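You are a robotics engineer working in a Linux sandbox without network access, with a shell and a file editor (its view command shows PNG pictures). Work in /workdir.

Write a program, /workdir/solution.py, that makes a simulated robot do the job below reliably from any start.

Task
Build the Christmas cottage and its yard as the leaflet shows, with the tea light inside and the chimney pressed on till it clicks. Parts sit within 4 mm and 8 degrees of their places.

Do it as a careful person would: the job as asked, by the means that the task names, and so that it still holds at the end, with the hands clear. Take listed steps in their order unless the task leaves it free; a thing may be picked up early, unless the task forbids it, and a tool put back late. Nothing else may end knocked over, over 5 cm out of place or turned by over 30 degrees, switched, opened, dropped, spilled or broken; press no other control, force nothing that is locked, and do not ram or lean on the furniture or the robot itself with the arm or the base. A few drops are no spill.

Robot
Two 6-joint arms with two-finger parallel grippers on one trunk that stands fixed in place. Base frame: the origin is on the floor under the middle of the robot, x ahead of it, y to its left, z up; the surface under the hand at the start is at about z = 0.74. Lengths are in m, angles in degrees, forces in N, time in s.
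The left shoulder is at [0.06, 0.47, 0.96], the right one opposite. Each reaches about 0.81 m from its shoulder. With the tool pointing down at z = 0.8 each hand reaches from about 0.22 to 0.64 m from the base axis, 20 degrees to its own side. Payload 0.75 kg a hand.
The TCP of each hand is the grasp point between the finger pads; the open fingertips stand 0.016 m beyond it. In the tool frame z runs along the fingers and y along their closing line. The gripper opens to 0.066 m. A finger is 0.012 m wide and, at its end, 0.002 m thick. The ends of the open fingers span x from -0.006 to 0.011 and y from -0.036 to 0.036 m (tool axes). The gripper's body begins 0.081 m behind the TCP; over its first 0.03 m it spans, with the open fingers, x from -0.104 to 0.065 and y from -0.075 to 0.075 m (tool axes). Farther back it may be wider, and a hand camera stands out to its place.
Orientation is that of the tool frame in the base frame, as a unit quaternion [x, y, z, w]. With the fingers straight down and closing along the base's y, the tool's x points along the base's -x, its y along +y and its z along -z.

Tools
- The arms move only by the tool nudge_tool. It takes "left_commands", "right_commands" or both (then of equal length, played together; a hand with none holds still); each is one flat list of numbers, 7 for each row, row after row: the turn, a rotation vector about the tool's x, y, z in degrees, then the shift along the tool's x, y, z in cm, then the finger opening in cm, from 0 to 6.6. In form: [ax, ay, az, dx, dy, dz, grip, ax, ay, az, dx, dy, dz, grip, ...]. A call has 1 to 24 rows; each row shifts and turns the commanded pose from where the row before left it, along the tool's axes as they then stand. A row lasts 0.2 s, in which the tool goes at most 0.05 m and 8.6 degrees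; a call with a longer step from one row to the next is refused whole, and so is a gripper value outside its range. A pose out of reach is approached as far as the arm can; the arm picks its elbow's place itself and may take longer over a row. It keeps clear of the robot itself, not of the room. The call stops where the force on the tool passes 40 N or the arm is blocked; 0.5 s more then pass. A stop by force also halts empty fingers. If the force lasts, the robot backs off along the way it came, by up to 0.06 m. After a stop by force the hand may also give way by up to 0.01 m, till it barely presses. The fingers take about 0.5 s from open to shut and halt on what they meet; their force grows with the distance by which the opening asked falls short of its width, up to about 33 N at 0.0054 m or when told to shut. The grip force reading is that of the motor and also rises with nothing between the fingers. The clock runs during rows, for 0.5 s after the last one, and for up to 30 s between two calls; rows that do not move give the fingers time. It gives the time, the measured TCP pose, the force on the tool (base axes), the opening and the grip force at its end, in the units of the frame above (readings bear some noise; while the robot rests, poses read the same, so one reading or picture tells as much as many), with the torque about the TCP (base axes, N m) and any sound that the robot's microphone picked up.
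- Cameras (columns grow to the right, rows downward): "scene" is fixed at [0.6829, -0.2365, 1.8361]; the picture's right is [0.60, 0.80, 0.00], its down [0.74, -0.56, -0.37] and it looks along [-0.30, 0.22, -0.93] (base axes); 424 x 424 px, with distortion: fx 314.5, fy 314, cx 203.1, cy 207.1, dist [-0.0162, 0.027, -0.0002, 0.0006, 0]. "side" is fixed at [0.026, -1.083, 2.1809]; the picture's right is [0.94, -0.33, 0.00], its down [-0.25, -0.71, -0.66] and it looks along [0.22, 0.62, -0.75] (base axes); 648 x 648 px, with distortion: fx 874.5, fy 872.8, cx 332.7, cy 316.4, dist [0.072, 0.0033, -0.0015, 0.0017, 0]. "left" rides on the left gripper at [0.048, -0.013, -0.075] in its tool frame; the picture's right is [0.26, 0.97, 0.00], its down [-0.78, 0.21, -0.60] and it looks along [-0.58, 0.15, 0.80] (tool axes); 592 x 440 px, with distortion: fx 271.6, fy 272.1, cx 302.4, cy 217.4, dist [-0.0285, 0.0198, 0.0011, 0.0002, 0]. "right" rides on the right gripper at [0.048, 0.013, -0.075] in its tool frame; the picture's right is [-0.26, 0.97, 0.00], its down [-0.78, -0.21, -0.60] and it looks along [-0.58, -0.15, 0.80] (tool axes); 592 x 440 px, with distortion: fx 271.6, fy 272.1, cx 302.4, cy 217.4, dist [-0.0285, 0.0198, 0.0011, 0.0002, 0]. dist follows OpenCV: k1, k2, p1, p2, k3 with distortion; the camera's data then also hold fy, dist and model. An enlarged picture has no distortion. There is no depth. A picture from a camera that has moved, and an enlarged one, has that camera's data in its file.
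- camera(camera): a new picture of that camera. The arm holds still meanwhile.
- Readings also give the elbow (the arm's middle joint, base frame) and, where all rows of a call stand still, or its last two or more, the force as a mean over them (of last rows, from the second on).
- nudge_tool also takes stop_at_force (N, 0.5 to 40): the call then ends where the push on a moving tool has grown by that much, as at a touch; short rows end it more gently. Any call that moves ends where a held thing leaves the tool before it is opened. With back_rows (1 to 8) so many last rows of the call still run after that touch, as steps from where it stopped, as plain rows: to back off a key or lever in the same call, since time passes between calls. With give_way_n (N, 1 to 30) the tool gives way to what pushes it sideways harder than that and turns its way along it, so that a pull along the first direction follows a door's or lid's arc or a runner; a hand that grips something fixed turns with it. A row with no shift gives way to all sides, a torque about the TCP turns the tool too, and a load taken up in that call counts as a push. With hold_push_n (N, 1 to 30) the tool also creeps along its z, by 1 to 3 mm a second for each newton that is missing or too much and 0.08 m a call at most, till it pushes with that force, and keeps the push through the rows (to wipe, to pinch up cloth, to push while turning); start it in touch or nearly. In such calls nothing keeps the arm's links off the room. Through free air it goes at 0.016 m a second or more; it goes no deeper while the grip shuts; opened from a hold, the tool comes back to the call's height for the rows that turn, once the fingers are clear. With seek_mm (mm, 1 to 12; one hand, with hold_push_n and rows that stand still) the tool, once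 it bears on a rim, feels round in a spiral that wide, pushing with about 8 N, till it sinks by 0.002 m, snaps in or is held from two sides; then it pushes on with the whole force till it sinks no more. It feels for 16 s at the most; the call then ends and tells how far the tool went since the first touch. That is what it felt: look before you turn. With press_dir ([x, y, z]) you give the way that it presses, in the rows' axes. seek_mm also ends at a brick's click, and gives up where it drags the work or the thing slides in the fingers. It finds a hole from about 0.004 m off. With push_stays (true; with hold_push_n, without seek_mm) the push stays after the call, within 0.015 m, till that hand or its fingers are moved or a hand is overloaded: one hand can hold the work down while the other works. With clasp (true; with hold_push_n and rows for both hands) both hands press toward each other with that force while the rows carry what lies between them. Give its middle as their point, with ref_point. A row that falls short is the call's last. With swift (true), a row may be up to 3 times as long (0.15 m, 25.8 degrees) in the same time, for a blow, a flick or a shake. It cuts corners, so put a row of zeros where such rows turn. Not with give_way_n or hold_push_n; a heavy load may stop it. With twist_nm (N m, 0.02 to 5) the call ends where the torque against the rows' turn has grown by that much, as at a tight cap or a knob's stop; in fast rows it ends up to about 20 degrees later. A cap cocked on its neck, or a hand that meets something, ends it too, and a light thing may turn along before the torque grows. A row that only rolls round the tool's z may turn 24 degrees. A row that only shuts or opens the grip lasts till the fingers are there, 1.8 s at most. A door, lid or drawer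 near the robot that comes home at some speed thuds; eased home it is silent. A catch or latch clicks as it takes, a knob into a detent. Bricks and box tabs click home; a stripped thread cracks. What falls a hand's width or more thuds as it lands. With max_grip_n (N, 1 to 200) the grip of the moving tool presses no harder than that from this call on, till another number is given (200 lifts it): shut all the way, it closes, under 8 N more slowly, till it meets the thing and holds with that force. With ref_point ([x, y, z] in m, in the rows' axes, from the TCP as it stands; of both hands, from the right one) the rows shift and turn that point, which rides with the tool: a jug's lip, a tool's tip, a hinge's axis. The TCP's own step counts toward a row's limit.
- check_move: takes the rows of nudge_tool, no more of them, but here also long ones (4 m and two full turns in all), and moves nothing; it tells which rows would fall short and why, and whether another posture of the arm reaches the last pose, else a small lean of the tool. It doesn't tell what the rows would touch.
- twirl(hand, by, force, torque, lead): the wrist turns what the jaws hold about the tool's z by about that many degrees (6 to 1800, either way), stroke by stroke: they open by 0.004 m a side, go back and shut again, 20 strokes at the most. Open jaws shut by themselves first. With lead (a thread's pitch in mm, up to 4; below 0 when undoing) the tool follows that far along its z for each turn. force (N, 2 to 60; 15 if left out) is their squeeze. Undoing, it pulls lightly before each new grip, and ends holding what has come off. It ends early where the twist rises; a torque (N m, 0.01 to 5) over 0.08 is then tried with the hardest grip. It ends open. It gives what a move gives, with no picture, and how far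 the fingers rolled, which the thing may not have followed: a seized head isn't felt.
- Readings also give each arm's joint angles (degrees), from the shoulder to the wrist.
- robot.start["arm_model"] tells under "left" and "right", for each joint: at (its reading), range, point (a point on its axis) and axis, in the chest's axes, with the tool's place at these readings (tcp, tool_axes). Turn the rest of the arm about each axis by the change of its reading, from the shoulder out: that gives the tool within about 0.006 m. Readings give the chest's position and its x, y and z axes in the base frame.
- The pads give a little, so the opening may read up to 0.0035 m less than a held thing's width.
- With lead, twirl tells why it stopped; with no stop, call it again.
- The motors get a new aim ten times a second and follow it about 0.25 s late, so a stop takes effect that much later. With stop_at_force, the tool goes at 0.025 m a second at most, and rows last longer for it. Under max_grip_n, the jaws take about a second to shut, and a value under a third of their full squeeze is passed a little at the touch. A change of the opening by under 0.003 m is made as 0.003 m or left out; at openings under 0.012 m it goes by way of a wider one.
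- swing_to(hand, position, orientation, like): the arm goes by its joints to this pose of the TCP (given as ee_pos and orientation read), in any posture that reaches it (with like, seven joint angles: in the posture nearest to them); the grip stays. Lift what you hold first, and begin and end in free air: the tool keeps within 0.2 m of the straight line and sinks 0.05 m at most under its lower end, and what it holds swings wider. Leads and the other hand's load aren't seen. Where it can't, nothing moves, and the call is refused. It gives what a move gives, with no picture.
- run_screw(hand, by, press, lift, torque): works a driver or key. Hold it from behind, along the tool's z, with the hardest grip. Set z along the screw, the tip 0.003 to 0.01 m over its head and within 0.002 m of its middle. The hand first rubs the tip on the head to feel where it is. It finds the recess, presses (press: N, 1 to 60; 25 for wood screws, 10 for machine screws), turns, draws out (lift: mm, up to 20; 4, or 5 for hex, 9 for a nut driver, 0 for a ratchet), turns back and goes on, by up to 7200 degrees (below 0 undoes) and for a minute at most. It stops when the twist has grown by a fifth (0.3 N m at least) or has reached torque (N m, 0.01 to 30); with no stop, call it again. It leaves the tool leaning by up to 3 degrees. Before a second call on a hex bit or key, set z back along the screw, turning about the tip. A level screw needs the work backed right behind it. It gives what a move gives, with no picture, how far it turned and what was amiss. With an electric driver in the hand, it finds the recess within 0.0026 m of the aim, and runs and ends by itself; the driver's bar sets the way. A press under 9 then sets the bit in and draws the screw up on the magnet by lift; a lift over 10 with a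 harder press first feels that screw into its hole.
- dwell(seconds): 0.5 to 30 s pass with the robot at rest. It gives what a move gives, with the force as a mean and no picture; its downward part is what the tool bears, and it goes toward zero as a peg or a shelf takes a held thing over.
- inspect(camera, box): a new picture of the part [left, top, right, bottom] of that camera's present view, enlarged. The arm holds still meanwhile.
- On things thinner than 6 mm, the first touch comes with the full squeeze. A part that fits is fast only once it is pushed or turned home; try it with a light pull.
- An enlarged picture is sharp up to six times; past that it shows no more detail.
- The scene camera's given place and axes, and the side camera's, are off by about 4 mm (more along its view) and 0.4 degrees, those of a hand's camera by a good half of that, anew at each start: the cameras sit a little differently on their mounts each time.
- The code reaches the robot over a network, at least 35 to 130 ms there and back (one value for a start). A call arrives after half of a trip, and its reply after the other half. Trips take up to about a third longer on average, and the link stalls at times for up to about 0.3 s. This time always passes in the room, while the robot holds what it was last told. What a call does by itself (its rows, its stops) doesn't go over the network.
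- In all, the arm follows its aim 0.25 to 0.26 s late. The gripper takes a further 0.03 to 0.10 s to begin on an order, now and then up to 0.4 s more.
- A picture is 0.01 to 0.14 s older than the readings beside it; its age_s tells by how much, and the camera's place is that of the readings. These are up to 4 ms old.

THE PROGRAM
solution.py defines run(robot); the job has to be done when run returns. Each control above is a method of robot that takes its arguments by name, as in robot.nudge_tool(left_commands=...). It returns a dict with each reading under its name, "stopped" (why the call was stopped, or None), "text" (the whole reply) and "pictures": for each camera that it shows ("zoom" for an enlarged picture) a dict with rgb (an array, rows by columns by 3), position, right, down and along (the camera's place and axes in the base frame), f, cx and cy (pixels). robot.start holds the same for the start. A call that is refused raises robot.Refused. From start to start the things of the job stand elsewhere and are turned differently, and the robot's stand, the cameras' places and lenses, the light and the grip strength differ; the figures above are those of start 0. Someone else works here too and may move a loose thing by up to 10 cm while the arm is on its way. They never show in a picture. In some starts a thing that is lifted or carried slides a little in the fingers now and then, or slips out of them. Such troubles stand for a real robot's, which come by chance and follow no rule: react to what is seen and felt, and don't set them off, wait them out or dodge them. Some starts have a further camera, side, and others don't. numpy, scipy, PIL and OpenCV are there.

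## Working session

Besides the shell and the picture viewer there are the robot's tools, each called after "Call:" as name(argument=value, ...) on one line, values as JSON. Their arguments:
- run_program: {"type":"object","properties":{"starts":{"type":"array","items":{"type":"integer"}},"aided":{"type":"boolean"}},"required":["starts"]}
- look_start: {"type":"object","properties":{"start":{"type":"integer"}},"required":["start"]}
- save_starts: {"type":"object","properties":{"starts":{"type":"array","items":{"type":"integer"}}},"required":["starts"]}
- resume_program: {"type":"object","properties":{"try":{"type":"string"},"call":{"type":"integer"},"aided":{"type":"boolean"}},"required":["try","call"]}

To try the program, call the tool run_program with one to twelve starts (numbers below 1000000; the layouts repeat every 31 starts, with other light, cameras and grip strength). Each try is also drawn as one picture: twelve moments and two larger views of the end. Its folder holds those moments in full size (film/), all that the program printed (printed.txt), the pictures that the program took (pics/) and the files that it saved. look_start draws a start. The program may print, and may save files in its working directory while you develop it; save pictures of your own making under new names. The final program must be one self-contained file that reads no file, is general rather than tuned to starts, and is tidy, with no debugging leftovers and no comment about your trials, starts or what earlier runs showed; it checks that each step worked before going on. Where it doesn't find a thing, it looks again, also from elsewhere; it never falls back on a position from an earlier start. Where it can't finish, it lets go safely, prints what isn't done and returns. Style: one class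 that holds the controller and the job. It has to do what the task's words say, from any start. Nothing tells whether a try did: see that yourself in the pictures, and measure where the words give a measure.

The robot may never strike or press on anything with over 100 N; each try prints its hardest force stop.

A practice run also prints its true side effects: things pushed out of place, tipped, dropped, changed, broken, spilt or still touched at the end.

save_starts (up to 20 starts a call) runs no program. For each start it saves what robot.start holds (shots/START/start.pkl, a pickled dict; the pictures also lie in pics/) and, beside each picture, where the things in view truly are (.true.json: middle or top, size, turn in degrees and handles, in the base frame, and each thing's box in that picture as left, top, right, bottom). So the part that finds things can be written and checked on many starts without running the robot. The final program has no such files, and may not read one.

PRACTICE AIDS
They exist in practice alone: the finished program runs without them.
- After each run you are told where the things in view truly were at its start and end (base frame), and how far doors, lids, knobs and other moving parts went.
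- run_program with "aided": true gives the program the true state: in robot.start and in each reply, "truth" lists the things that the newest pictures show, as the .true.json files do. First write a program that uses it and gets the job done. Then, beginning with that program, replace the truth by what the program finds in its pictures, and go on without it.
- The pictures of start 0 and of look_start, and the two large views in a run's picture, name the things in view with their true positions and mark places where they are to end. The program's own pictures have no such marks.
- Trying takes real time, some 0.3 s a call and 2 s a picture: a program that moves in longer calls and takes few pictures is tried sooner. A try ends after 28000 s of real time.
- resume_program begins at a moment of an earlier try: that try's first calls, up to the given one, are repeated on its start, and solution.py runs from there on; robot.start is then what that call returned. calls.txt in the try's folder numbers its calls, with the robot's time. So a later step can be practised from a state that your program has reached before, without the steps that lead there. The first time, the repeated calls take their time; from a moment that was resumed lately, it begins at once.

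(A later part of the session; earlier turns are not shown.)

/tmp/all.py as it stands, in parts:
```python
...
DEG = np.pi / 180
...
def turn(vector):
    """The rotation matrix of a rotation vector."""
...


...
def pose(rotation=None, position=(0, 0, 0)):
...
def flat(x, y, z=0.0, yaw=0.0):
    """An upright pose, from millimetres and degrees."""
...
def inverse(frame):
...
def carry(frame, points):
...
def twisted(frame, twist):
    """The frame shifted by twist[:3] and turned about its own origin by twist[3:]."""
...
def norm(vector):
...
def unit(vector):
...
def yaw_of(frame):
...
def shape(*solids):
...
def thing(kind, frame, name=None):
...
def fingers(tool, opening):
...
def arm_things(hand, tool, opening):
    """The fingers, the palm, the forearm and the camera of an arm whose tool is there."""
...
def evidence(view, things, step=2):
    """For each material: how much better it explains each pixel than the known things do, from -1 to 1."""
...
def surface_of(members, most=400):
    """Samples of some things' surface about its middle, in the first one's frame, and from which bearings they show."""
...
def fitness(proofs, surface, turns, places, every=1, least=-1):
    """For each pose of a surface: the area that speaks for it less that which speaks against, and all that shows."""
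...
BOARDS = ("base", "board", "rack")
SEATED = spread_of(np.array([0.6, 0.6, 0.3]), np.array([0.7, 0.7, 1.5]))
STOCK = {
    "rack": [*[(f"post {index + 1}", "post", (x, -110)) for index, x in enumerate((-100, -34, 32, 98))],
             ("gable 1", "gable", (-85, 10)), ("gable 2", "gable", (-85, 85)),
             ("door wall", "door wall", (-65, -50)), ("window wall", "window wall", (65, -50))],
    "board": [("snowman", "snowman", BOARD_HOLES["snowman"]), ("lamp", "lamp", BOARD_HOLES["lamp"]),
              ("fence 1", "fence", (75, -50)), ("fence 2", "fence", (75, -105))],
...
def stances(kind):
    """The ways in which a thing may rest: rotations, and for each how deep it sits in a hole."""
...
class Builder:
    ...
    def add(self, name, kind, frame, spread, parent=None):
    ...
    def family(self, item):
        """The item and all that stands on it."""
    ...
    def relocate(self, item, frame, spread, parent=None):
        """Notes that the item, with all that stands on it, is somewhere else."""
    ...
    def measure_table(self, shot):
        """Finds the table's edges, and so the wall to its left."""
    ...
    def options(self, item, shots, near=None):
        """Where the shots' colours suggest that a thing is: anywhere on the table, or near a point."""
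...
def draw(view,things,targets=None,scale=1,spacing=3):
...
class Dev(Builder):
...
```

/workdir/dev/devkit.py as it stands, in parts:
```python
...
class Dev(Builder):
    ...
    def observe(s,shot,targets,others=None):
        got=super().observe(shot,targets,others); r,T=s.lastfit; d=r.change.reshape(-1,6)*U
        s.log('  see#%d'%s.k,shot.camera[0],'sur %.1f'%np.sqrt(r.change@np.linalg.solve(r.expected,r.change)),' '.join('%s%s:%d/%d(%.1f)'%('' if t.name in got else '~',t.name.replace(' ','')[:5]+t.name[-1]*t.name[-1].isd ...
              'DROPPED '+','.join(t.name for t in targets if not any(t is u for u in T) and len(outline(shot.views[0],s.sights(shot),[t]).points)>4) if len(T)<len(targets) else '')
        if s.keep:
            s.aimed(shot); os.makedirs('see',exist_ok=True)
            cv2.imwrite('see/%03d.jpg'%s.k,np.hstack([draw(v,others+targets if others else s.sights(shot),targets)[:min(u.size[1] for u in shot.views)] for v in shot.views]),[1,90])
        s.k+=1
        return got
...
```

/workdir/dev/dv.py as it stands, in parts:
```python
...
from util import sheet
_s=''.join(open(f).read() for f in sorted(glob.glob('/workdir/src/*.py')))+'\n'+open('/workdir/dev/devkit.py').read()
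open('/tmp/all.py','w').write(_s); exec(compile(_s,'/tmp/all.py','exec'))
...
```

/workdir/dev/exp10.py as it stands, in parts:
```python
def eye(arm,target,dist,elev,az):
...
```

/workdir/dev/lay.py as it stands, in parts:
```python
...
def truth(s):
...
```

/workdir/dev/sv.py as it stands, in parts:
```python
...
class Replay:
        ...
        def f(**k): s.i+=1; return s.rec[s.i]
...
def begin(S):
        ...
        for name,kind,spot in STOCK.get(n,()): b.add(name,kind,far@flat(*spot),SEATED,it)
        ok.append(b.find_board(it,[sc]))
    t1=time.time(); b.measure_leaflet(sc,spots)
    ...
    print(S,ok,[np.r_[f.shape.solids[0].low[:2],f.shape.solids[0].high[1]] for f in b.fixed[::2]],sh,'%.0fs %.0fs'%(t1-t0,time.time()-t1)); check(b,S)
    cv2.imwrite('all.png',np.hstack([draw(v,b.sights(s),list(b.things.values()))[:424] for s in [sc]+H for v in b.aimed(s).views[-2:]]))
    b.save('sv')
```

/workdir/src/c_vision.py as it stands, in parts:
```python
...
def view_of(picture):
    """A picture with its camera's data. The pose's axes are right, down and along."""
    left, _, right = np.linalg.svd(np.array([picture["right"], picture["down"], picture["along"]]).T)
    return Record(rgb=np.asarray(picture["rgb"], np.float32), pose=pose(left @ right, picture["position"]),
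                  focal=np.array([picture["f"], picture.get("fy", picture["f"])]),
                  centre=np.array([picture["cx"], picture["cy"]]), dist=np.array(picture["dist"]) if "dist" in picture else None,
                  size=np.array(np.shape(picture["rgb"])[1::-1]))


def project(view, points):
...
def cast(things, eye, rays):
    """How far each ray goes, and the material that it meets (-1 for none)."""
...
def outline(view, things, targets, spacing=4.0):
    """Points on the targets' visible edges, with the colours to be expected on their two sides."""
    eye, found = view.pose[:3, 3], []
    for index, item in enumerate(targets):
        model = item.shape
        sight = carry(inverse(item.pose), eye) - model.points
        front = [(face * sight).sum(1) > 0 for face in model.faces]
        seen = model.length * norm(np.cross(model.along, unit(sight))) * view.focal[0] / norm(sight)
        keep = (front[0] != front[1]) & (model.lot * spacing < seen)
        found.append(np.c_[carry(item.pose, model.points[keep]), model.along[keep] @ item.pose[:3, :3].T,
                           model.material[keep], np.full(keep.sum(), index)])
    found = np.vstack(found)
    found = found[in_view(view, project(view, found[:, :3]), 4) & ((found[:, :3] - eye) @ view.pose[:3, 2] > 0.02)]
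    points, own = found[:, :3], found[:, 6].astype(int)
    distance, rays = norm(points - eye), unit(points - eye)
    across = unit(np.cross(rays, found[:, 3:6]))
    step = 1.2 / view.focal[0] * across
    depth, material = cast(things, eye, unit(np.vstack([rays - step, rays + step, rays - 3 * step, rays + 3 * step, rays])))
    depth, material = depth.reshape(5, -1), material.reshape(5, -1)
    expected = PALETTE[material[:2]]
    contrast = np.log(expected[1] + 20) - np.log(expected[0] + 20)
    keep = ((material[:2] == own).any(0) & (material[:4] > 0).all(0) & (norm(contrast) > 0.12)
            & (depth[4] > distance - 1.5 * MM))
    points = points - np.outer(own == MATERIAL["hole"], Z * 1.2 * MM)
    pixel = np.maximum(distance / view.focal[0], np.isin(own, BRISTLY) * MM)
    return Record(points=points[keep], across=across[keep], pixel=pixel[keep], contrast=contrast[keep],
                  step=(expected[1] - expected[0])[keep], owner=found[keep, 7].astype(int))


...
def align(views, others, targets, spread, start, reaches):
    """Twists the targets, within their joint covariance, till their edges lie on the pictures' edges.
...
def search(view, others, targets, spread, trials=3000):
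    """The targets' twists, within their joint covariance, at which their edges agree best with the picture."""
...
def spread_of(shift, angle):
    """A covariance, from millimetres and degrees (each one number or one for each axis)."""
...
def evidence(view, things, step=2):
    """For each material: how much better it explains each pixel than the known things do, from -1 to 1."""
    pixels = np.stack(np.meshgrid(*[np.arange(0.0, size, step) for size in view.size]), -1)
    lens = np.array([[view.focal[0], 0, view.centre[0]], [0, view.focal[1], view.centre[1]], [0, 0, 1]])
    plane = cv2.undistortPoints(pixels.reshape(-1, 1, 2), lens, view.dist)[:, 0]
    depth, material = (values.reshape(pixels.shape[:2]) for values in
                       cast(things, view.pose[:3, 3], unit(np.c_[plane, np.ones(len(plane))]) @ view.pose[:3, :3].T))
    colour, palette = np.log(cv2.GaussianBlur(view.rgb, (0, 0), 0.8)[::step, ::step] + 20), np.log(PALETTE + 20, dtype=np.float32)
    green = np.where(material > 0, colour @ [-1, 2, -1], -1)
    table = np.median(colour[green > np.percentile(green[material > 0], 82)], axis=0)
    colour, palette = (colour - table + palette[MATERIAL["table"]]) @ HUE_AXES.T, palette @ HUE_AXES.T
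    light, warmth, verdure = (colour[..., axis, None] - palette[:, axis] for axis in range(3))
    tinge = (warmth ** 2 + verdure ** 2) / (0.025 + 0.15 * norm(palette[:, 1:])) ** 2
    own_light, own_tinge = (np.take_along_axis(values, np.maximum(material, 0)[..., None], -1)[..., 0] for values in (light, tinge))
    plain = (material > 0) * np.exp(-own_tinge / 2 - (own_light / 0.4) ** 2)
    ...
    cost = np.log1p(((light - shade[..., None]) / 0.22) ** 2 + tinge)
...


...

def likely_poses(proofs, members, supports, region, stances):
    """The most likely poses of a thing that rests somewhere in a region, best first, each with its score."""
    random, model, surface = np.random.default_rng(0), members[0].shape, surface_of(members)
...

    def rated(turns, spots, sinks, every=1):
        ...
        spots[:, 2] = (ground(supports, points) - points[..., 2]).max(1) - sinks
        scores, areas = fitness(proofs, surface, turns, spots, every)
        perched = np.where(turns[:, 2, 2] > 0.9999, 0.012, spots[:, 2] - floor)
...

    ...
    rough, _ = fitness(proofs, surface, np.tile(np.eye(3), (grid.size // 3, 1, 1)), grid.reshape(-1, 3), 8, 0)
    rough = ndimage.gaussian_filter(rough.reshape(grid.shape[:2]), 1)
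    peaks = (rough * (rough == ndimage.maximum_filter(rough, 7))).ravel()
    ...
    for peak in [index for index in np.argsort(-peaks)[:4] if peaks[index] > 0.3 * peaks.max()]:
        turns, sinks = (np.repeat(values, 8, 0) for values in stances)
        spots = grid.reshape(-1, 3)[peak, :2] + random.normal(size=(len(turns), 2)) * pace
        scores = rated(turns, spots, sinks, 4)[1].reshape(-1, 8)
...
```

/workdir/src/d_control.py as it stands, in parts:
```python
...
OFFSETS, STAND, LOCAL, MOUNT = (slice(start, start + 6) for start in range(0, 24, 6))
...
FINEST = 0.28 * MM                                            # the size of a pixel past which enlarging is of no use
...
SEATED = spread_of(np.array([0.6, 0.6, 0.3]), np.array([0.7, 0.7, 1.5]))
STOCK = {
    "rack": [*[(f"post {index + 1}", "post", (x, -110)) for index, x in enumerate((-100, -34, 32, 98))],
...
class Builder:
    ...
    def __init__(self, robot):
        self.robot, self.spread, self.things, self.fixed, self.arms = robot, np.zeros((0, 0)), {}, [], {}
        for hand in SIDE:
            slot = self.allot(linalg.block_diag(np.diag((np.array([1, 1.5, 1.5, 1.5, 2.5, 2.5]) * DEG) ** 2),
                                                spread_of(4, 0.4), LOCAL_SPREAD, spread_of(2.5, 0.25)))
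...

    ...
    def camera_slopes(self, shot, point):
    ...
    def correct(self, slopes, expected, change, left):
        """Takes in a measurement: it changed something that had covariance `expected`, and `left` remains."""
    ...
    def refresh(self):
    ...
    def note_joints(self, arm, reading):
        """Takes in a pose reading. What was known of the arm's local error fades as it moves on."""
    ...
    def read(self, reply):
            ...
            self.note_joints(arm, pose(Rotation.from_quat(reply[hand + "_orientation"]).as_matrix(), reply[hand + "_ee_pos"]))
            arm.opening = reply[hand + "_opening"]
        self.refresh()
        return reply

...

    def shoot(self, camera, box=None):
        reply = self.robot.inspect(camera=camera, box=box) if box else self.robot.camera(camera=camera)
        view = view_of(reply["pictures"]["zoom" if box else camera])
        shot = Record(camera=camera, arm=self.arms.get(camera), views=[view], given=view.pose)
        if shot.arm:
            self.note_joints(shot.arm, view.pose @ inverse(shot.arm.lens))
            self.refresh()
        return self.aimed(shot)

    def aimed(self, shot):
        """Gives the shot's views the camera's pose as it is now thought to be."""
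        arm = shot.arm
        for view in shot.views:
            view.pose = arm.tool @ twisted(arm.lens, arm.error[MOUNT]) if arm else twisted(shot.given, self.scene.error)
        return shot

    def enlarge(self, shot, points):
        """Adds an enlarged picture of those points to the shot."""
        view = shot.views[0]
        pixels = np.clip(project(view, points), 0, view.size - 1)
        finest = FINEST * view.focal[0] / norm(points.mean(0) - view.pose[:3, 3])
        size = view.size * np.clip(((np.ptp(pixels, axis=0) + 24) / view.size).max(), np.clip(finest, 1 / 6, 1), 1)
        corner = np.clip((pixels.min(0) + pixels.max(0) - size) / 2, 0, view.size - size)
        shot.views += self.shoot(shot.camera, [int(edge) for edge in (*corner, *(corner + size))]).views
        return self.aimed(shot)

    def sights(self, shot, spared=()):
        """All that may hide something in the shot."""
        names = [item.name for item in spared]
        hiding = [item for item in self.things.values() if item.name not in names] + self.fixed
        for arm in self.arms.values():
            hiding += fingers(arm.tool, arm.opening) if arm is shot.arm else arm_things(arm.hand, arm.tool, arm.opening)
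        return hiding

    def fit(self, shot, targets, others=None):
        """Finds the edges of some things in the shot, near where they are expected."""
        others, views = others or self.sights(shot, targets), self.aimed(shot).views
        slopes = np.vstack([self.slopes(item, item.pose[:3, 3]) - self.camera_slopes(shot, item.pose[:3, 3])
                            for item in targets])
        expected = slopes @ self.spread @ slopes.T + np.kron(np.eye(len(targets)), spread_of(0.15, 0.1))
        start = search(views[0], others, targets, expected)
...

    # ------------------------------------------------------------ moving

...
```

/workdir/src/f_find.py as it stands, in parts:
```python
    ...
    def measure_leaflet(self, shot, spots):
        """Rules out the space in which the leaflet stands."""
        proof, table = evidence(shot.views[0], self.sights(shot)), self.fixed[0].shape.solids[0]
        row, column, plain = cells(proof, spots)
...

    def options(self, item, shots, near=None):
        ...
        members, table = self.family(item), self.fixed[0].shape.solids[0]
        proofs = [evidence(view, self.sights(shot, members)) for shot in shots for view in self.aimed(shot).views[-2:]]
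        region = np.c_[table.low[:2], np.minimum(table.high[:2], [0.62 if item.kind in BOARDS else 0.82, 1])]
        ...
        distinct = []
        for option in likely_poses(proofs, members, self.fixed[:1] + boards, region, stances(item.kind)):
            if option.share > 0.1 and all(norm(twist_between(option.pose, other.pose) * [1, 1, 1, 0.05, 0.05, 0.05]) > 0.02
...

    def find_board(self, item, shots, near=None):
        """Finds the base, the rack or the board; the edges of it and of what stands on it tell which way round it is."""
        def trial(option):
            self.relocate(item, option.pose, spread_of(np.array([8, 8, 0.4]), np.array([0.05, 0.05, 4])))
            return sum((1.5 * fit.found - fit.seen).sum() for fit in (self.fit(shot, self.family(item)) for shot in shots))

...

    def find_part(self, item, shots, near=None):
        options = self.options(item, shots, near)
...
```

View /workdir/v/a.png

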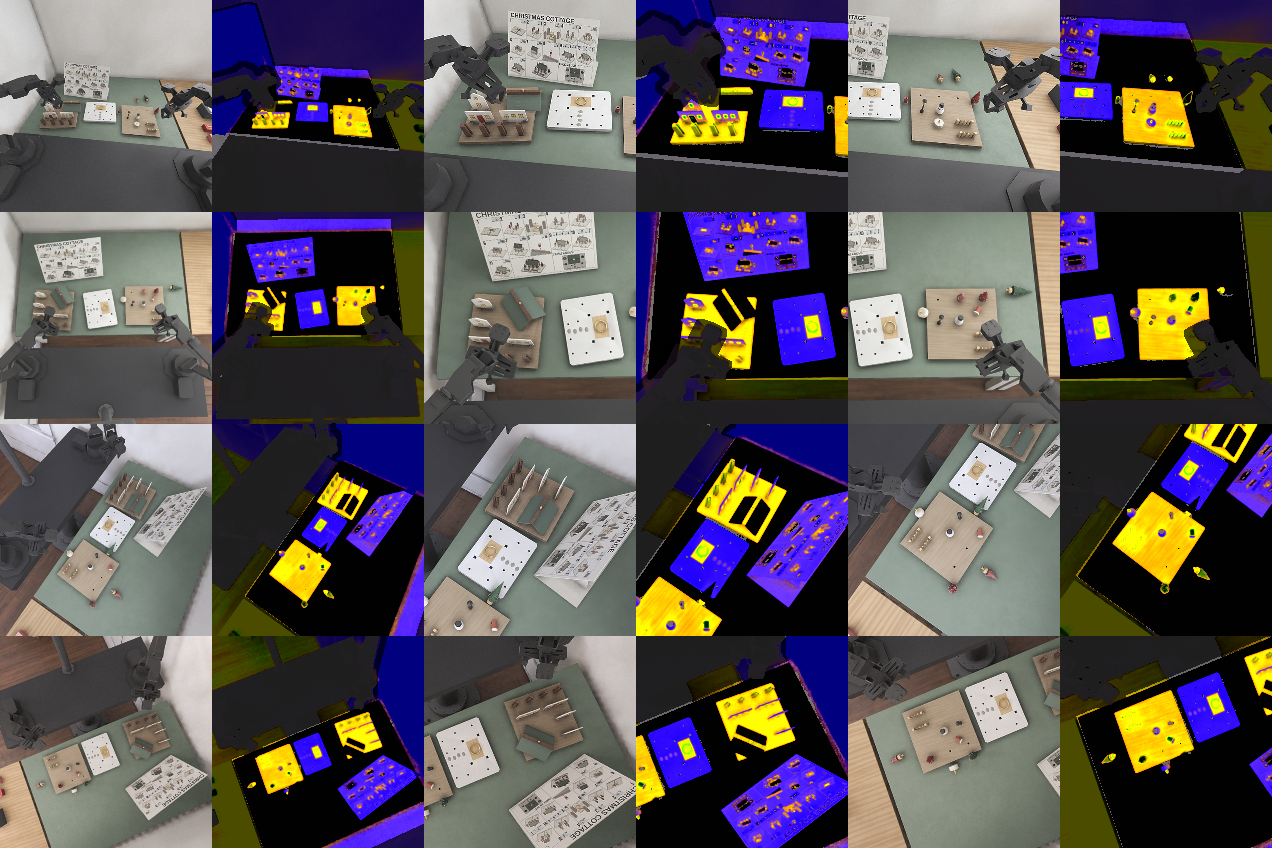

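```bash
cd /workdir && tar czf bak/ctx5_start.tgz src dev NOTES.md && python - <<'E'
import re
p='src/c_vision.py'; s=open(p).read()
s=s.replace('''                  size=np.array(np.shape(picture["rgb"])[1::-1]))''','''                  size=np.array(np.shape(picture["rgb"])[1::-1]), hands=[])''')
s=s.replace('''    depth, material = cast(things, eye, unit(np.vstack([rays - step''','''    depth, material = cast(things + view.hands, eye, unit(np.vstack([rays - step''')
s=s.replace('''                       cast(things, view.pose[:3, 3], unit(''','''                       cast(things + view.hands, view.pose[:3, 3], unit(''')
old=s[s.index("    rough = ndimage.gaussian_filter(rough.reshape"):s.index("        turns, sinks = (np.repeat(values, 8, 0)")]
new='''    rough = ndimage.gaussian_filter(rough.reshape(grid.shape[:2]), 1).ravel()
    found, grid, least = [], grid.reshape(-1, 3)[:, :2], 0.3 * rough.max()
    for _ in range(10):
        if rough.max() <= least:
            break
        peak = grid[rough.argmax()]
        rough[norm(grid - peak) < 2.6 * pace] = 0
'''
s=s.replace(old,new).replace("grid.reshape(-1, 3)[peak, :2] + random","peak + random")
open(p,'w').write(s)

p='src/d_control.py'; s=open(p).read()
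old=s[s.index("    def shoot(self, camera"):s.index("    # ------------------------------------------------------------ moving")]
new='''    def shoot(self, camera, box=None):
        reply = self.robot.inspect(camera=camera, box=box) if box else self.robot.camera(camera=camera)
        view = view_of(reply["pictures"]["zoom" if box else camera])
        shot = Record(camera=camera, arm=self.arms.get(camera), views=[view], given=view.pose, moment=self.moment)
        if shot.arm:
            self.note_joints(shot.arm, view.pose @ inverse(shot.arm.lens))
            self.refresh()
        return self.aimed(shot)

    def aimed(self, shot):
        """Gives the shot's views the camera's pose and the hands' poses as they are now thought to have been."""
        for view in shot.views:
            if not shot.arm:
                view.pose = twisted(shot.given, self.scene.error)
            if shot.moment == self.moment:
                view.hands = [piece for arm in self.arms.values() for piece in (
                    fingers(arm.tool, arm.opening) if arm is shot.arm else arm_things(arm.hand, arm.tool, arm.opening))]
                if shot.arm:
                    view.pose = shot.arm.tool @ twisted(shot.arm.lens, shot.arm.error[MOUNT])
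        return shot

    def enlarge(self, shot, points):
        """Adds an enlarged picture of those points to the shot."""
        view = shot.views[0]
        pixels = np.clip(project(view, points), 0, view.size - 1)
        finest = FINEST * view.focal[0] / norm(points.mean(0) - view.pose[:3, 3])
        size = view.size * np.clip(((np.ptp(pixels, axis=0) + 24) / view.size).max(), np.clip(finest, 1 / 6, 1), 1)
        corner = np.clip((pixels.min(0) + pixels.max(0) - size) / 2, 0, view.size - size)
        shot.views += self.shoot(shot.camera, [int(edge) for edge in (*corner, *(corner + size))]).views
        return self.aimed(shot)

    def others(self, *spared):
        """The room and all things but these."""
        return [item for item in self.things.values() if not any(item is other for other in spared)] + self.fixed

    def fit(self, shot, targets, others=None):
        """Finds the edges of some things in the shot, near where they are expected."""
        others, views = others or self.others(*targets), self.aimed(shot).views
        slopes = np.vstack([self.slopes(item, item.pose[:3, 3]) - self.camera_slopes(shot, item.pose[:3, 3])
                            for item in targets])
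        expected = slopes @ self.spread @ slopes.T + np.kron(np.eye(len(targets)), spread_of(0.15, 0.1))
        start = search(views[0], others, targets, expected)
        start = align(views[:1], others, targets, expected, start, (7, 4)).change
        result = align(views, others, targets, expected, start, (5, 2.5) if len(views) > 1 else (2.5,))
        result.slopes, result.expected, result.share = slopes, expected, result.found / np.maximum(result.seen, 1)
        return result

    def observe(self, shot, targets, others=None):
        """Corrects the estimate by those of the things that show where they are expected; gives their names."""
        while targets:
            result = self.fit(shot, targets, others)
            amiss = (result.share < 0.45) & (result.seen >= 10)
            if result.found.sum() < 15:
                break
            if not amiss.any():
                self.correct(result.slopes, result.expected, result.change, result.spread)
                self.aimed(shot)
                return {item.name for item, found, share in zip(targets, result.found, result.share)
                        if found >= 12 and share >= 0.55}
            targets = [item for item, bad, seen in zip(targets, amiss, result.seen) if seen and not bad]
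        return set()

    def calibrate(self, arm):
        """Finds how the hand's camera sits, from the open fingertips in its picture."""
        shot = self.shoot(arm.hand)
        shot.moment, shot.views[0].hands = None, []
        tips = [thing(kind, arm.tool @ pose(None, side * Y * arm.opening / 2))
                for kind, side in (("fingertip", 1), ("other fingertip", -1))]
        for tip in tips:
            tip.holder, tip.slot = arm, None
        return bool(self.observe(shot, tips, [thing("backdrop", arm.tool)]))

'''
s=s.replace(old,new)
s=s.replace('''        self.robot, self.spread, self.things, self.fixed, self.arms = robot, np.zeros((0, 0)), {}, [], {}
''','''        self.robot, self.spread, self.things, self.fixed, self.arms = robot, np.zeros((0, 0)), {}, [], {}
        self.moment = 0
''')
s=s.replace('''            arm.opening = reply[hand + "_opening"]
        self.refresh()''','''            arm.opening = reply[hand + "_opening"]
        self.moment += 1
        self.refresh()''')
open(p,'w').write(s)
p='src/f_find.py'; s=open(p).read()
s=s.replace("self.sights(shot))","self.others())").replace("self.sights(shot, members)","self.others(*members)")
s=s.replace("spread_of(np.array([8, 8, 0.4]), np.array([0.05, 0.05, 4]))","ROUGHLY")
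open(p,'w').write(s)
p='src/d_control.py'; s=open(p).read()
s=s.replace('STOCK = {','ROUGHLY = spread_of(np.array([12, 12, 0.4]), np.array([0.05, 0.05, 4]))\nSTOCK = {')
open(p,'w').write(s)
for p in ('dev/devkit.py','dev/sv.py'):
    s=open(p).read(); s=s.replace("s.sights(shot)","s.others()").replace("b.sights(s)","b.others()").replace("b.find_board(it,[sc])","b.find_board(it,[sc]+H)"); open(p,'w').write(s)
E
export OMP_NUM_THREADS=1 OPENBLAS_NUM_THREADS=1; cd dev; (python sv.py 0 1 3 4 5 > /tmp/o1 2>&1 &  python sv.py 8 9 10 12 14 > /tmp/o2 2>&1; wait); cat /tmp/o1 /tmp/o2
```

```text
0 [True, True, True] [array([ 0.26, -0.59,  0.62]), array([ 0.69, -0.04,  0.9 ])] ['0.68(0.29)', '0.37(0.00)', '0.67(0.15)', '0.64(0.46)', '0.81(0.00)', '0.55(0.80)'] 10s 11s
0 base 1/0 y0 | fenc 5/-0 y0 | post 2/1 y0 | roof 2/-0 y-3 | gree 3/0 t0:0 | red  6/-12 t0:0 | pink 5/0 t0:0 | tea  5/-0 t0:0 | chim [ 0.29 -0.35  0.75] t88
1 [True, True, True] [array([ 0.21, -0.53,  0.68]), array([0.62, 0.02, 0.9 ])] ['0.73(0.42)', '0.56(0.24)', '0.58(0.64)', '0.70(0.41)', '0.62(0.71)', '0.39(0.00)'] 10s 11s
1 base 6/0 y0 | fenc 5/0 y-0 | post 7/1 y0 | roof 6/-0 y1 | gree 5/2 t104:102 | red  4/0 t0:0 | pink 10/-1 t103:106 | tea  549/7 t31:0 | chim [ 0.48 -0.08  0.77] t154
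3 [True, True, True] [array([ 0.27, -0.59,  0.63]), array([0.7, 0. , 0.9])] ['0.62(0.00)', '0.56(0.00)', '0.65(0.95)', '0.77(0.29)', '0.64(0.46)', '0.46(0.00)'] 10s 10s
3 base 5/1 y0 | fenc 7/-0 y0 | post 3/0 y1 | roof 2/-0 y1 | gree 6/0 t0:0 | red  12/-12 t0:0 | pink 10/-1 t101:106 | tea  4/1 t40:42 | chim [ 0.47 -0.33  0.77] t89
4 [True, True, True] [array([ 0.27, -0.58,  0.62]), array([0.73, 0.  , 0.9 ])] ['0.60(0.00)', '0.62(0.17)', '0.77(0.67)', '0.70(0.36)', '0.81(0.57)', '0.34(0.20)'] 10s 11s
4 base 5/1 y1 | fenc 8/-0 y0 | post 4/1 y0 | roof 8/-0 y1 | gree 18/-12 t0:0 | red  10/0 t95:104 | pink 7/-0 t0:0 | tea  9/-7 t0:37 | chim [ 0.53 -0.23  0.77] t93
5 [True, True, True] [array([ 0.27, -0.59,  0.63]), array([ 0.67, -0.03,  0.9 ])] ['0.75(0.00)', '0.56(0.40)', '0.63(0.26)', '0.72(0.29)', '0.65(0.68)', '0.29(0.73)'] 10s 10s
5 base 7/1 y0 | fenc 9/0 y1 | post 5/0 y1 | roof 9/-1 y-2 | gree 11/-6 t65:56 | red  8/1 t1:0 | pink 9/0 t0:0 | tea  4/-0 t94:90 | chim [ 0.44 -0.28  0.77] t87
8 [True, True, False] [array([ 0.21, -0.49,  0.72]), array([0.6 , 0.07, 0.9 ])] ['0.16(0.00)', '0.52(0.29)', '0.23(0.77)', '0.65(0.80)', '0.74(0.58)', '0.63(0.13)'] 10s 12s
8 base 2/0 y0 | fenc 2/0 y0 | post 615/-5758 y-85 | roof 29/-7 y-12 | gree 5/1 t0:0 | red  960/5 t82:104 | pink 1/0 t0:0 | tea  9/0 t135:135 | chim [ 0.4  -0.09  0.77] t96
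9 [True, True, False] [array([ 0.27, -0.59,  0.63]), array([0.67, 0.  , 0.9 ])] ['0.11(0.00)', '0.74(0.54)', '0.56(0.95)', '0.59(0.93)', '0.81(0.75)', '0.70(0.52)'] 9s 12s
9 base 7/1 y0 | fenc 11/-0 y-0 | post 575/-5758 y-86 | roof 328/-19 y88 | gree 11/-1 t101:102 | red  11/0 t0:0 | pink 599/-34 t106:0 | tea  7/1 t38:40 | chim [0.41 0.45 0.74] t31
10 [True, True, True] [array([ 0.27, -0.58,  0.62]), array([0.67, 0.04, 0.9 ])] ['0.55(0.00)', '0.39(0.00)', '0.50(0.65)', '0.69(0.00)', '0.49(0.49)', '0.51(0.24)'] 10s 10s
10 base 4/1 y0 | fenc 6/0 y0 | post 4/0 y0 | roof 5/-1 y-1 | gree 5/0 t0:0 | red  5/1 t0:0 | pink 6/-1 t103:106 | tea  6/6 t63:90 | chim [ 0.52 -0.24  0.77] t96
12 [True, True, True] [array([ 0.32, -0.54,  0.67]), array([0.73, 0.08, 0.9 ])] ['0.79(0.00)', '0.51(0.00)', '0.74(0.12)', '0.49(0.35)', '0.65(0.00)', '0.56(0.00)'] 10s 10s
12 base 6/0 y-0 | fenc 9/-0 y1 | post 4/1 y1 | roof 2/-0 y3 | gree 8/0 t0:0 | red  9/-1 t104:104 | pink 6/-2 t105:106 | tea  10/3 t11:0 | chim [ 0.49 -0.21  0.77] t86
14 [True, True, True] [array([ 0.27, -0.59,  0.63]), array([0.62, 0.01, 0.9 ])] ['0.82(0.29)', '0.52(0.40)', '0.22(0.67)', '0.34(0.74)', '0.81(0.00)', '0.69(0.07)'] 10s 10s
14 base 7/1 y0 | fenc 11/0 y1 | post 8/0 y1 | roof 7/-1 y-0 | gree 12/-5 t53:46 | red  167/-36 t101:0 | pink 11/-1 t102:106 | tea  8/1 t30:39 | chim [ 0.58 -0.19  0.77] t89
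```

```bash
cd /workdir && export OMP_NUM_THREADS=1 OPENBLAS_NUM_THREADS=1 && cat > dev/t1.py <<'E'
from sv import *
ims=[]
for S in map(int,sys.argv[1:]):
    b,sc,H=begin(S); b.logf=open('/dev/null','w'); spots=b.measure_table(sc); far=flat(0,0,-5000)
    for n in BOARDS:
        it=b.add(n,n,far,SEATED)
        for name,kind,spot in STOCK.get(n,()): b.add(name,kind,far@flat(*spot),SEATED,it)
        t=time.time(); o=b.options(it,[sc]+H)
        if n=='rack':
          print(S,n,'%.1fs'%(time.time()-t),[(np.round(p.pose[:2,3],3).tolist(),round(np.degrees(yaw_of(p.pose))),float(round(p.share,2)),float(round(p.score*1e3,1))) for p in o[:8]])
          for p in o[:3]:
            b.relocate(it,p.pose,ROUGHLY); print([(f.found.sum(),f.seen.sum()) for f in (b.fit(s,b.family(it)) for s in [sc]+H)])
        print('   ',b.find_board(it,[sc]+H),it.pose[:3,3],np.degrees(yaw_of(it.pose)))
    T=truth(S); d=[t for t in T if 'door' in t['name']][0]; r=pose(turn(Z*d['yaw']*DEG),[*d['centre'][:2],.758])@flat(65,50); print('true rack',r[:2,3],d['yaw'])
    b.relocate(it,r,ROUGHLY); print([(f.found.sum(),f.seen.sum()) for f in (b.fit(s,b.family(it)) for s in [sc]+H)])
    sf=surface_of(b.family(it)); P=[evidence(v,b.others(*b.family(it))) for s in [sc]+H for v in b.aimed(s).views[-2:]]
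    print([np.round(np.ravel(fitness([p],sf,r[None,:3,:3],carry(r,sf.middle)[None]))*1e3,1) for p in P])
    ims.append(np.hstack([draw(v,b.others(),list(b.things.values()))[:424] for v in (sc.views[1],H[0].views[0])]))
cv2.imwrite('/workdir/v/a.png',np.vstack(ims))
E
cd dev && python t1.py 8 9
```

```text
    True [0.42 0.13 0.76] -159.15586968011357
    True [ 0.44 -0.2   0.76] -83.8693016152325
8 rack 2.5s [([0.321, 0.461], -14, 0.64, 64.8), ([0.399, 0.475], -180, 0.56, 63.5), ([0.343, 0.484], -46, 0.56, 62.2), ([0.392, 0.456], 161, 0.54, 60.3), ([0.323, 0.466], -41, 0.54, 58.0), ([0.35, 0.448], -3, 0.5, 57.9), ([0.294, 0.477], -33, 0.58, 56.5), ([0.406, 0.456], -92, 0.4, 52.8)]
[(np.float64(91.0), np.int64(332)), (np.float64(60.0), np.int64(205)), (np.int64(0), np.int64(0))]
[(np.float64(198.0), np.int64(493)), (np.float64(81.0), np.int64(295)), (np.int64(0), np.int64(0))]
[(np.float64(88.0), np.int64(409)), (np.float64(56.0), np.int64(248)), (np.int64(0), np.int64(0))]
    False [0.34 0.48 0.76] -46.362100502943285
true rack [0.41 0.45] -95.0
[(np.float64(440.0), np.int64(518)), (np.float64(277.0), np.int64(364)), (np.int64(0), np.int64(0))]
[array([36.3, 75.4]), array([-7.7,  7.7]), array([25.3, 57. ]), array([0., 0.])]
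    True [0.46 0.02 0.76] -170.85000374549125
    True [ 0.48 -0.29  0.76] -90.29293714591827
9 rack 2.4s [([0.352, 0.393], -14, 0.64, 45.5), ([0.345, 0.368], -4, 0.59, 44.1), ([0.464, 0.377], -176, 0.4, 39.2), ([0.339, 0.376], 87, 0.52, 38.1), ([0.369, 0.385], 70, 0.47, 37.2), ([0.359, 0.38], -101, 0.52, 36.2), ([0.335, 0.403], 50, 0.6, 35.4), ([0.321, 0.355], 7, 0.56, 34.4)]
[(np.float64(88.0), np.int64(287)), (np.float64(78.0), np.int64(344)), (np.int64(0), np.int64(0))]
[(np.float64(80.0), np.int64(281)), (np.float64(34.0), np.int64(143)), (np.int64(0), np.int64(0))]
[(np.float64(95.0), np.int64(332)), (np.float64(66.0), np.int64(231)), (np.int64(0), np.int64(0))]
    False [0.46 0.38 0.76] -176.26722446338013
true rack [0.45 0.36] -94.0
[(np.float64(287.0), np.int64(346)), (np.float64(305.0), np.int64(395)), (np.int64(0), np.int64(0))]
[array([16.3, 45.6]), array([0., 0.]), array([11.4, 56.8]), array([0., 0.])]
```

View /workdir/v/a.png

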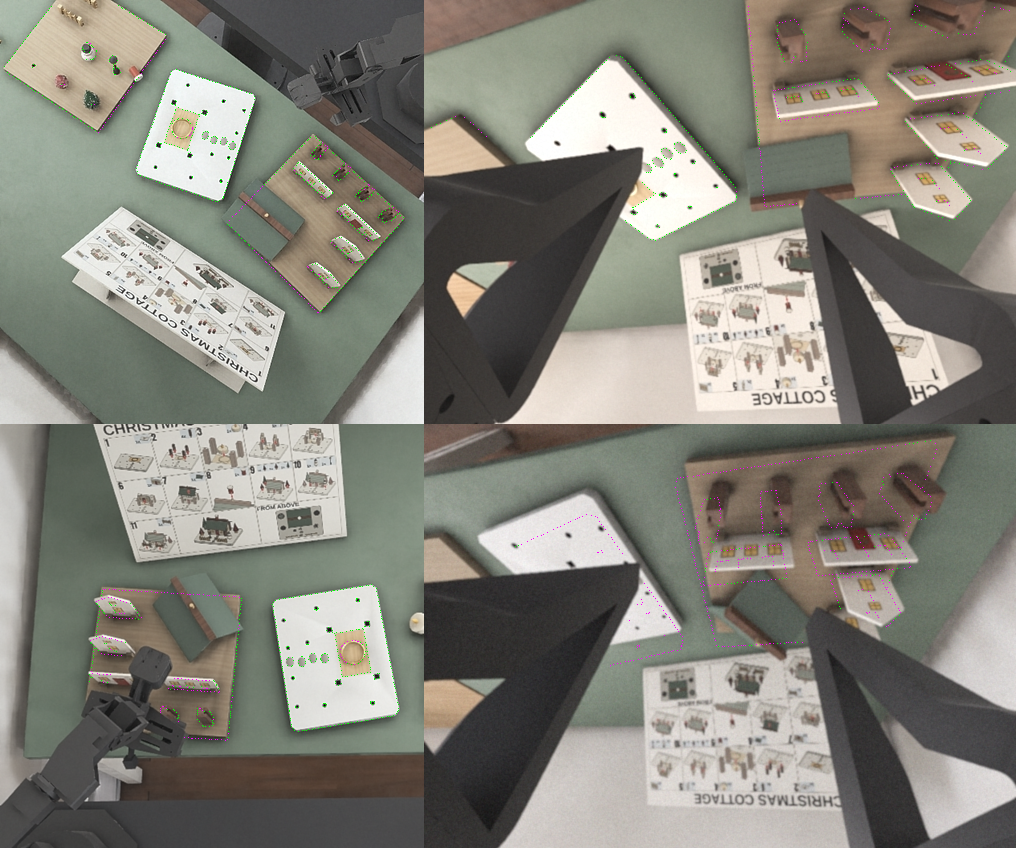

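```bash
cd /workdir && python - <<'E'
p='src/c_vision.py'; s=open(p).read()
s=s.replace('''def likely_poses(proofs, members, supports, region, stances):
    """The most likely poses of a thing that rests somewhere in a region, best first, each with its score."""''','''def likely_poses(proofs, members, supports, region, stances, least):
    """The most likely poses of a thing that rests somewhere in a region, best first, each with its score."""''')
s=s.replace("scores, areas = fitness(proofs, surface, turns, spots, every)","scores, areas = fitness(proofs, surface, turns, spots, every, least)")
s=s.replace("found, grid, least = [], grid.reshape(-1, 3)[:, :2], 0.3 * rough.max()","found, grid, faint = [], grid.reshape(-1, 3)[:, :2], 0.3 * rough.max()").replace("if rough.max() <= least:","if rough.max() <= faint:")
open(p,'w').write(s)
p='src/f_find.py'; s=open(p).read()
s=s.replace("region, stances(item.kind)):","region, stances(item.kind), -1 if boards else -0.2):")
old=s[s.index("        def trial(option):"):s.index("    def find_part")]
new='''        options, best = self.options(item, shots, near), Record(share=0, pose=item.pose)
        turned = [option.pose @ flat(0, 0, 0, yaw) for option in options[:2] for yaw in (90, 180, 270)]
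        for frame in [option.pose for option in options[:4]] + turned + [option.pose for option in options[4:12]]:
            self.relocate(item, frame, ROUGHLY)
            fits = [self.fit(shot, self.family(item)) for shot in shots]
            share = sum(fit.found.sum() for fit in fits) / (sum(fit.seen.sum() for fit in fits) + 30)
            if share > best.share:
                best = Record(share=share, pose=frame)
            if share > 0.8:
                break
        self.relocate(item, best.pose, ROUGHLY)
        return best.share > 0.55 and any([item.name in self.observe(shot, self.family(item)) for shot in shots])

'''
s=s.replace(old,new)
open(p,'w').write(s)
p='dev/sv.py'; s=open(p).read()
s=s.replace("ok.append(b.find_board(it,[sc]+H))","b.trials=[]; ok.append(b.find_board(it,[sc]+H))")
open(p,'w').write(s)
E
cat > dev/t1.py <<'E'
from sv import *
for S in map(int,sys.argv[1:]):
    b,sc,H=begin(S); b.logf=open('/dev/null','w'); spots=b.measure_table(sc); far=flat(0,0,-5000)
    for n in BOARDS:
        it=b.add(n,n,far,SEATED)
        for name,kind,spot in STOCK.get(n,()): b.add(name,kind,far@flat(*spot),SEATED,it)
        L=[]; f=Dev.fit
        def fit(*a):
            r=f(b,*a); L.append((r.found.sum(),r.seen.sum())); return r
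        b.fit=fit; o=Dev.observe; b.observe=lambda *a:(L.append(None),o(b,*a))[1]
        t=time.time(); ok=b.find_board(it,[sc]+H); L=np.array(L[:L.index(None)] if None in L else L).reshape(-1,3,2).sum(1)
        print(S,n,ok,'%.0fs'%(time.time()-t),L[:,0]/(L[:,1]+30))
E
export OMP_NUM_THREADS=1 OPENBLAS_NUM_THREADS=1; cd dev; (python t1.py 0 1 3 4 5 > /tmp/o1 2>&1 &  python t1.py 8 9 10 12 14 > /tmp/o2 2>&1; wait); cat /tmp/o1 /tmp/o2
```

```text
0 base True 2s [0.92]
0 board True 3s [0.47 0.65 0.49 0.87]
0 rack True 5s [0.79 0.32 0.8  0.22 0.31 0.37 0.26 0.8  0.31 0.4  0.22 0.2  0.21 0.19 0.24 0.4  0.17 0.8 ]
1 base True 2s [0.92]
1 board True 3s [0.51 0.55 0.45 0.55 0.88]
1 rack True 5s [0.77 0.58 0.2  0.19 0.31 0.31 0.34 0.2  0.19 0.26 0.18 0.21 0.23 0.18 0.18 0.21 0.17 0.23]
3 base True 2s [0.94]
3 board True 3s [0.48 0.65 0.15 0.34 0.81]
3 rack True 3s [0.86]
4 base True 2s [0.87]
4 board True 3s [0.57 0.67 0.86]
4 rack True 6s [0.79 0.34 0.3  0.21 0.32 0.41 0.34 0.78 0.27 0.35 0.16 0.23 0.36 0.18 0.2  0.41 0.21 0.23]
5 base True 2s [0.89]
5 board True 3s [0.37 0.84]
5 rack True 3s [0.81]
8 base True 2s [0.94]
8 board True 3s [0.49 0.84]
8 rack True 6s [0.34 0.32 0.79 0.26 0.79 0.26 0.36 0.78 0.24 0.37 0.57 0.22 0.21 0.19 0.18 0.19 0.25 0.77]
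9 base True 2s [0.9]
9 board True 3s [0.48 0.4  0.82]
9 rack True 6s [0.2  0.74 0.28 0.21 0.52 0.2  0.2  0.22 0.3  0.21 0.2  0.16 0.27 0.28 0.21 0.27 0.18 0.17]
10 base True 2s [0.92]
10 board True 3s [0.48 0.68 0.59 0.45 0.89]
10 rack True 3s [0.84]
12 base True 2s [0.92]
12 board True 3s [0.45 0.82]
12 rack True 3s [0.34 0.24 0.84]
14 base True 2s [0.86]
14 board True 3s [0.41 0.54 0.86]
14 rack True 4s [0.8  0.8  0.23 0.25 0.33 0.4  0.29 0.3  0.4  0.3  0.18 0.81]
```

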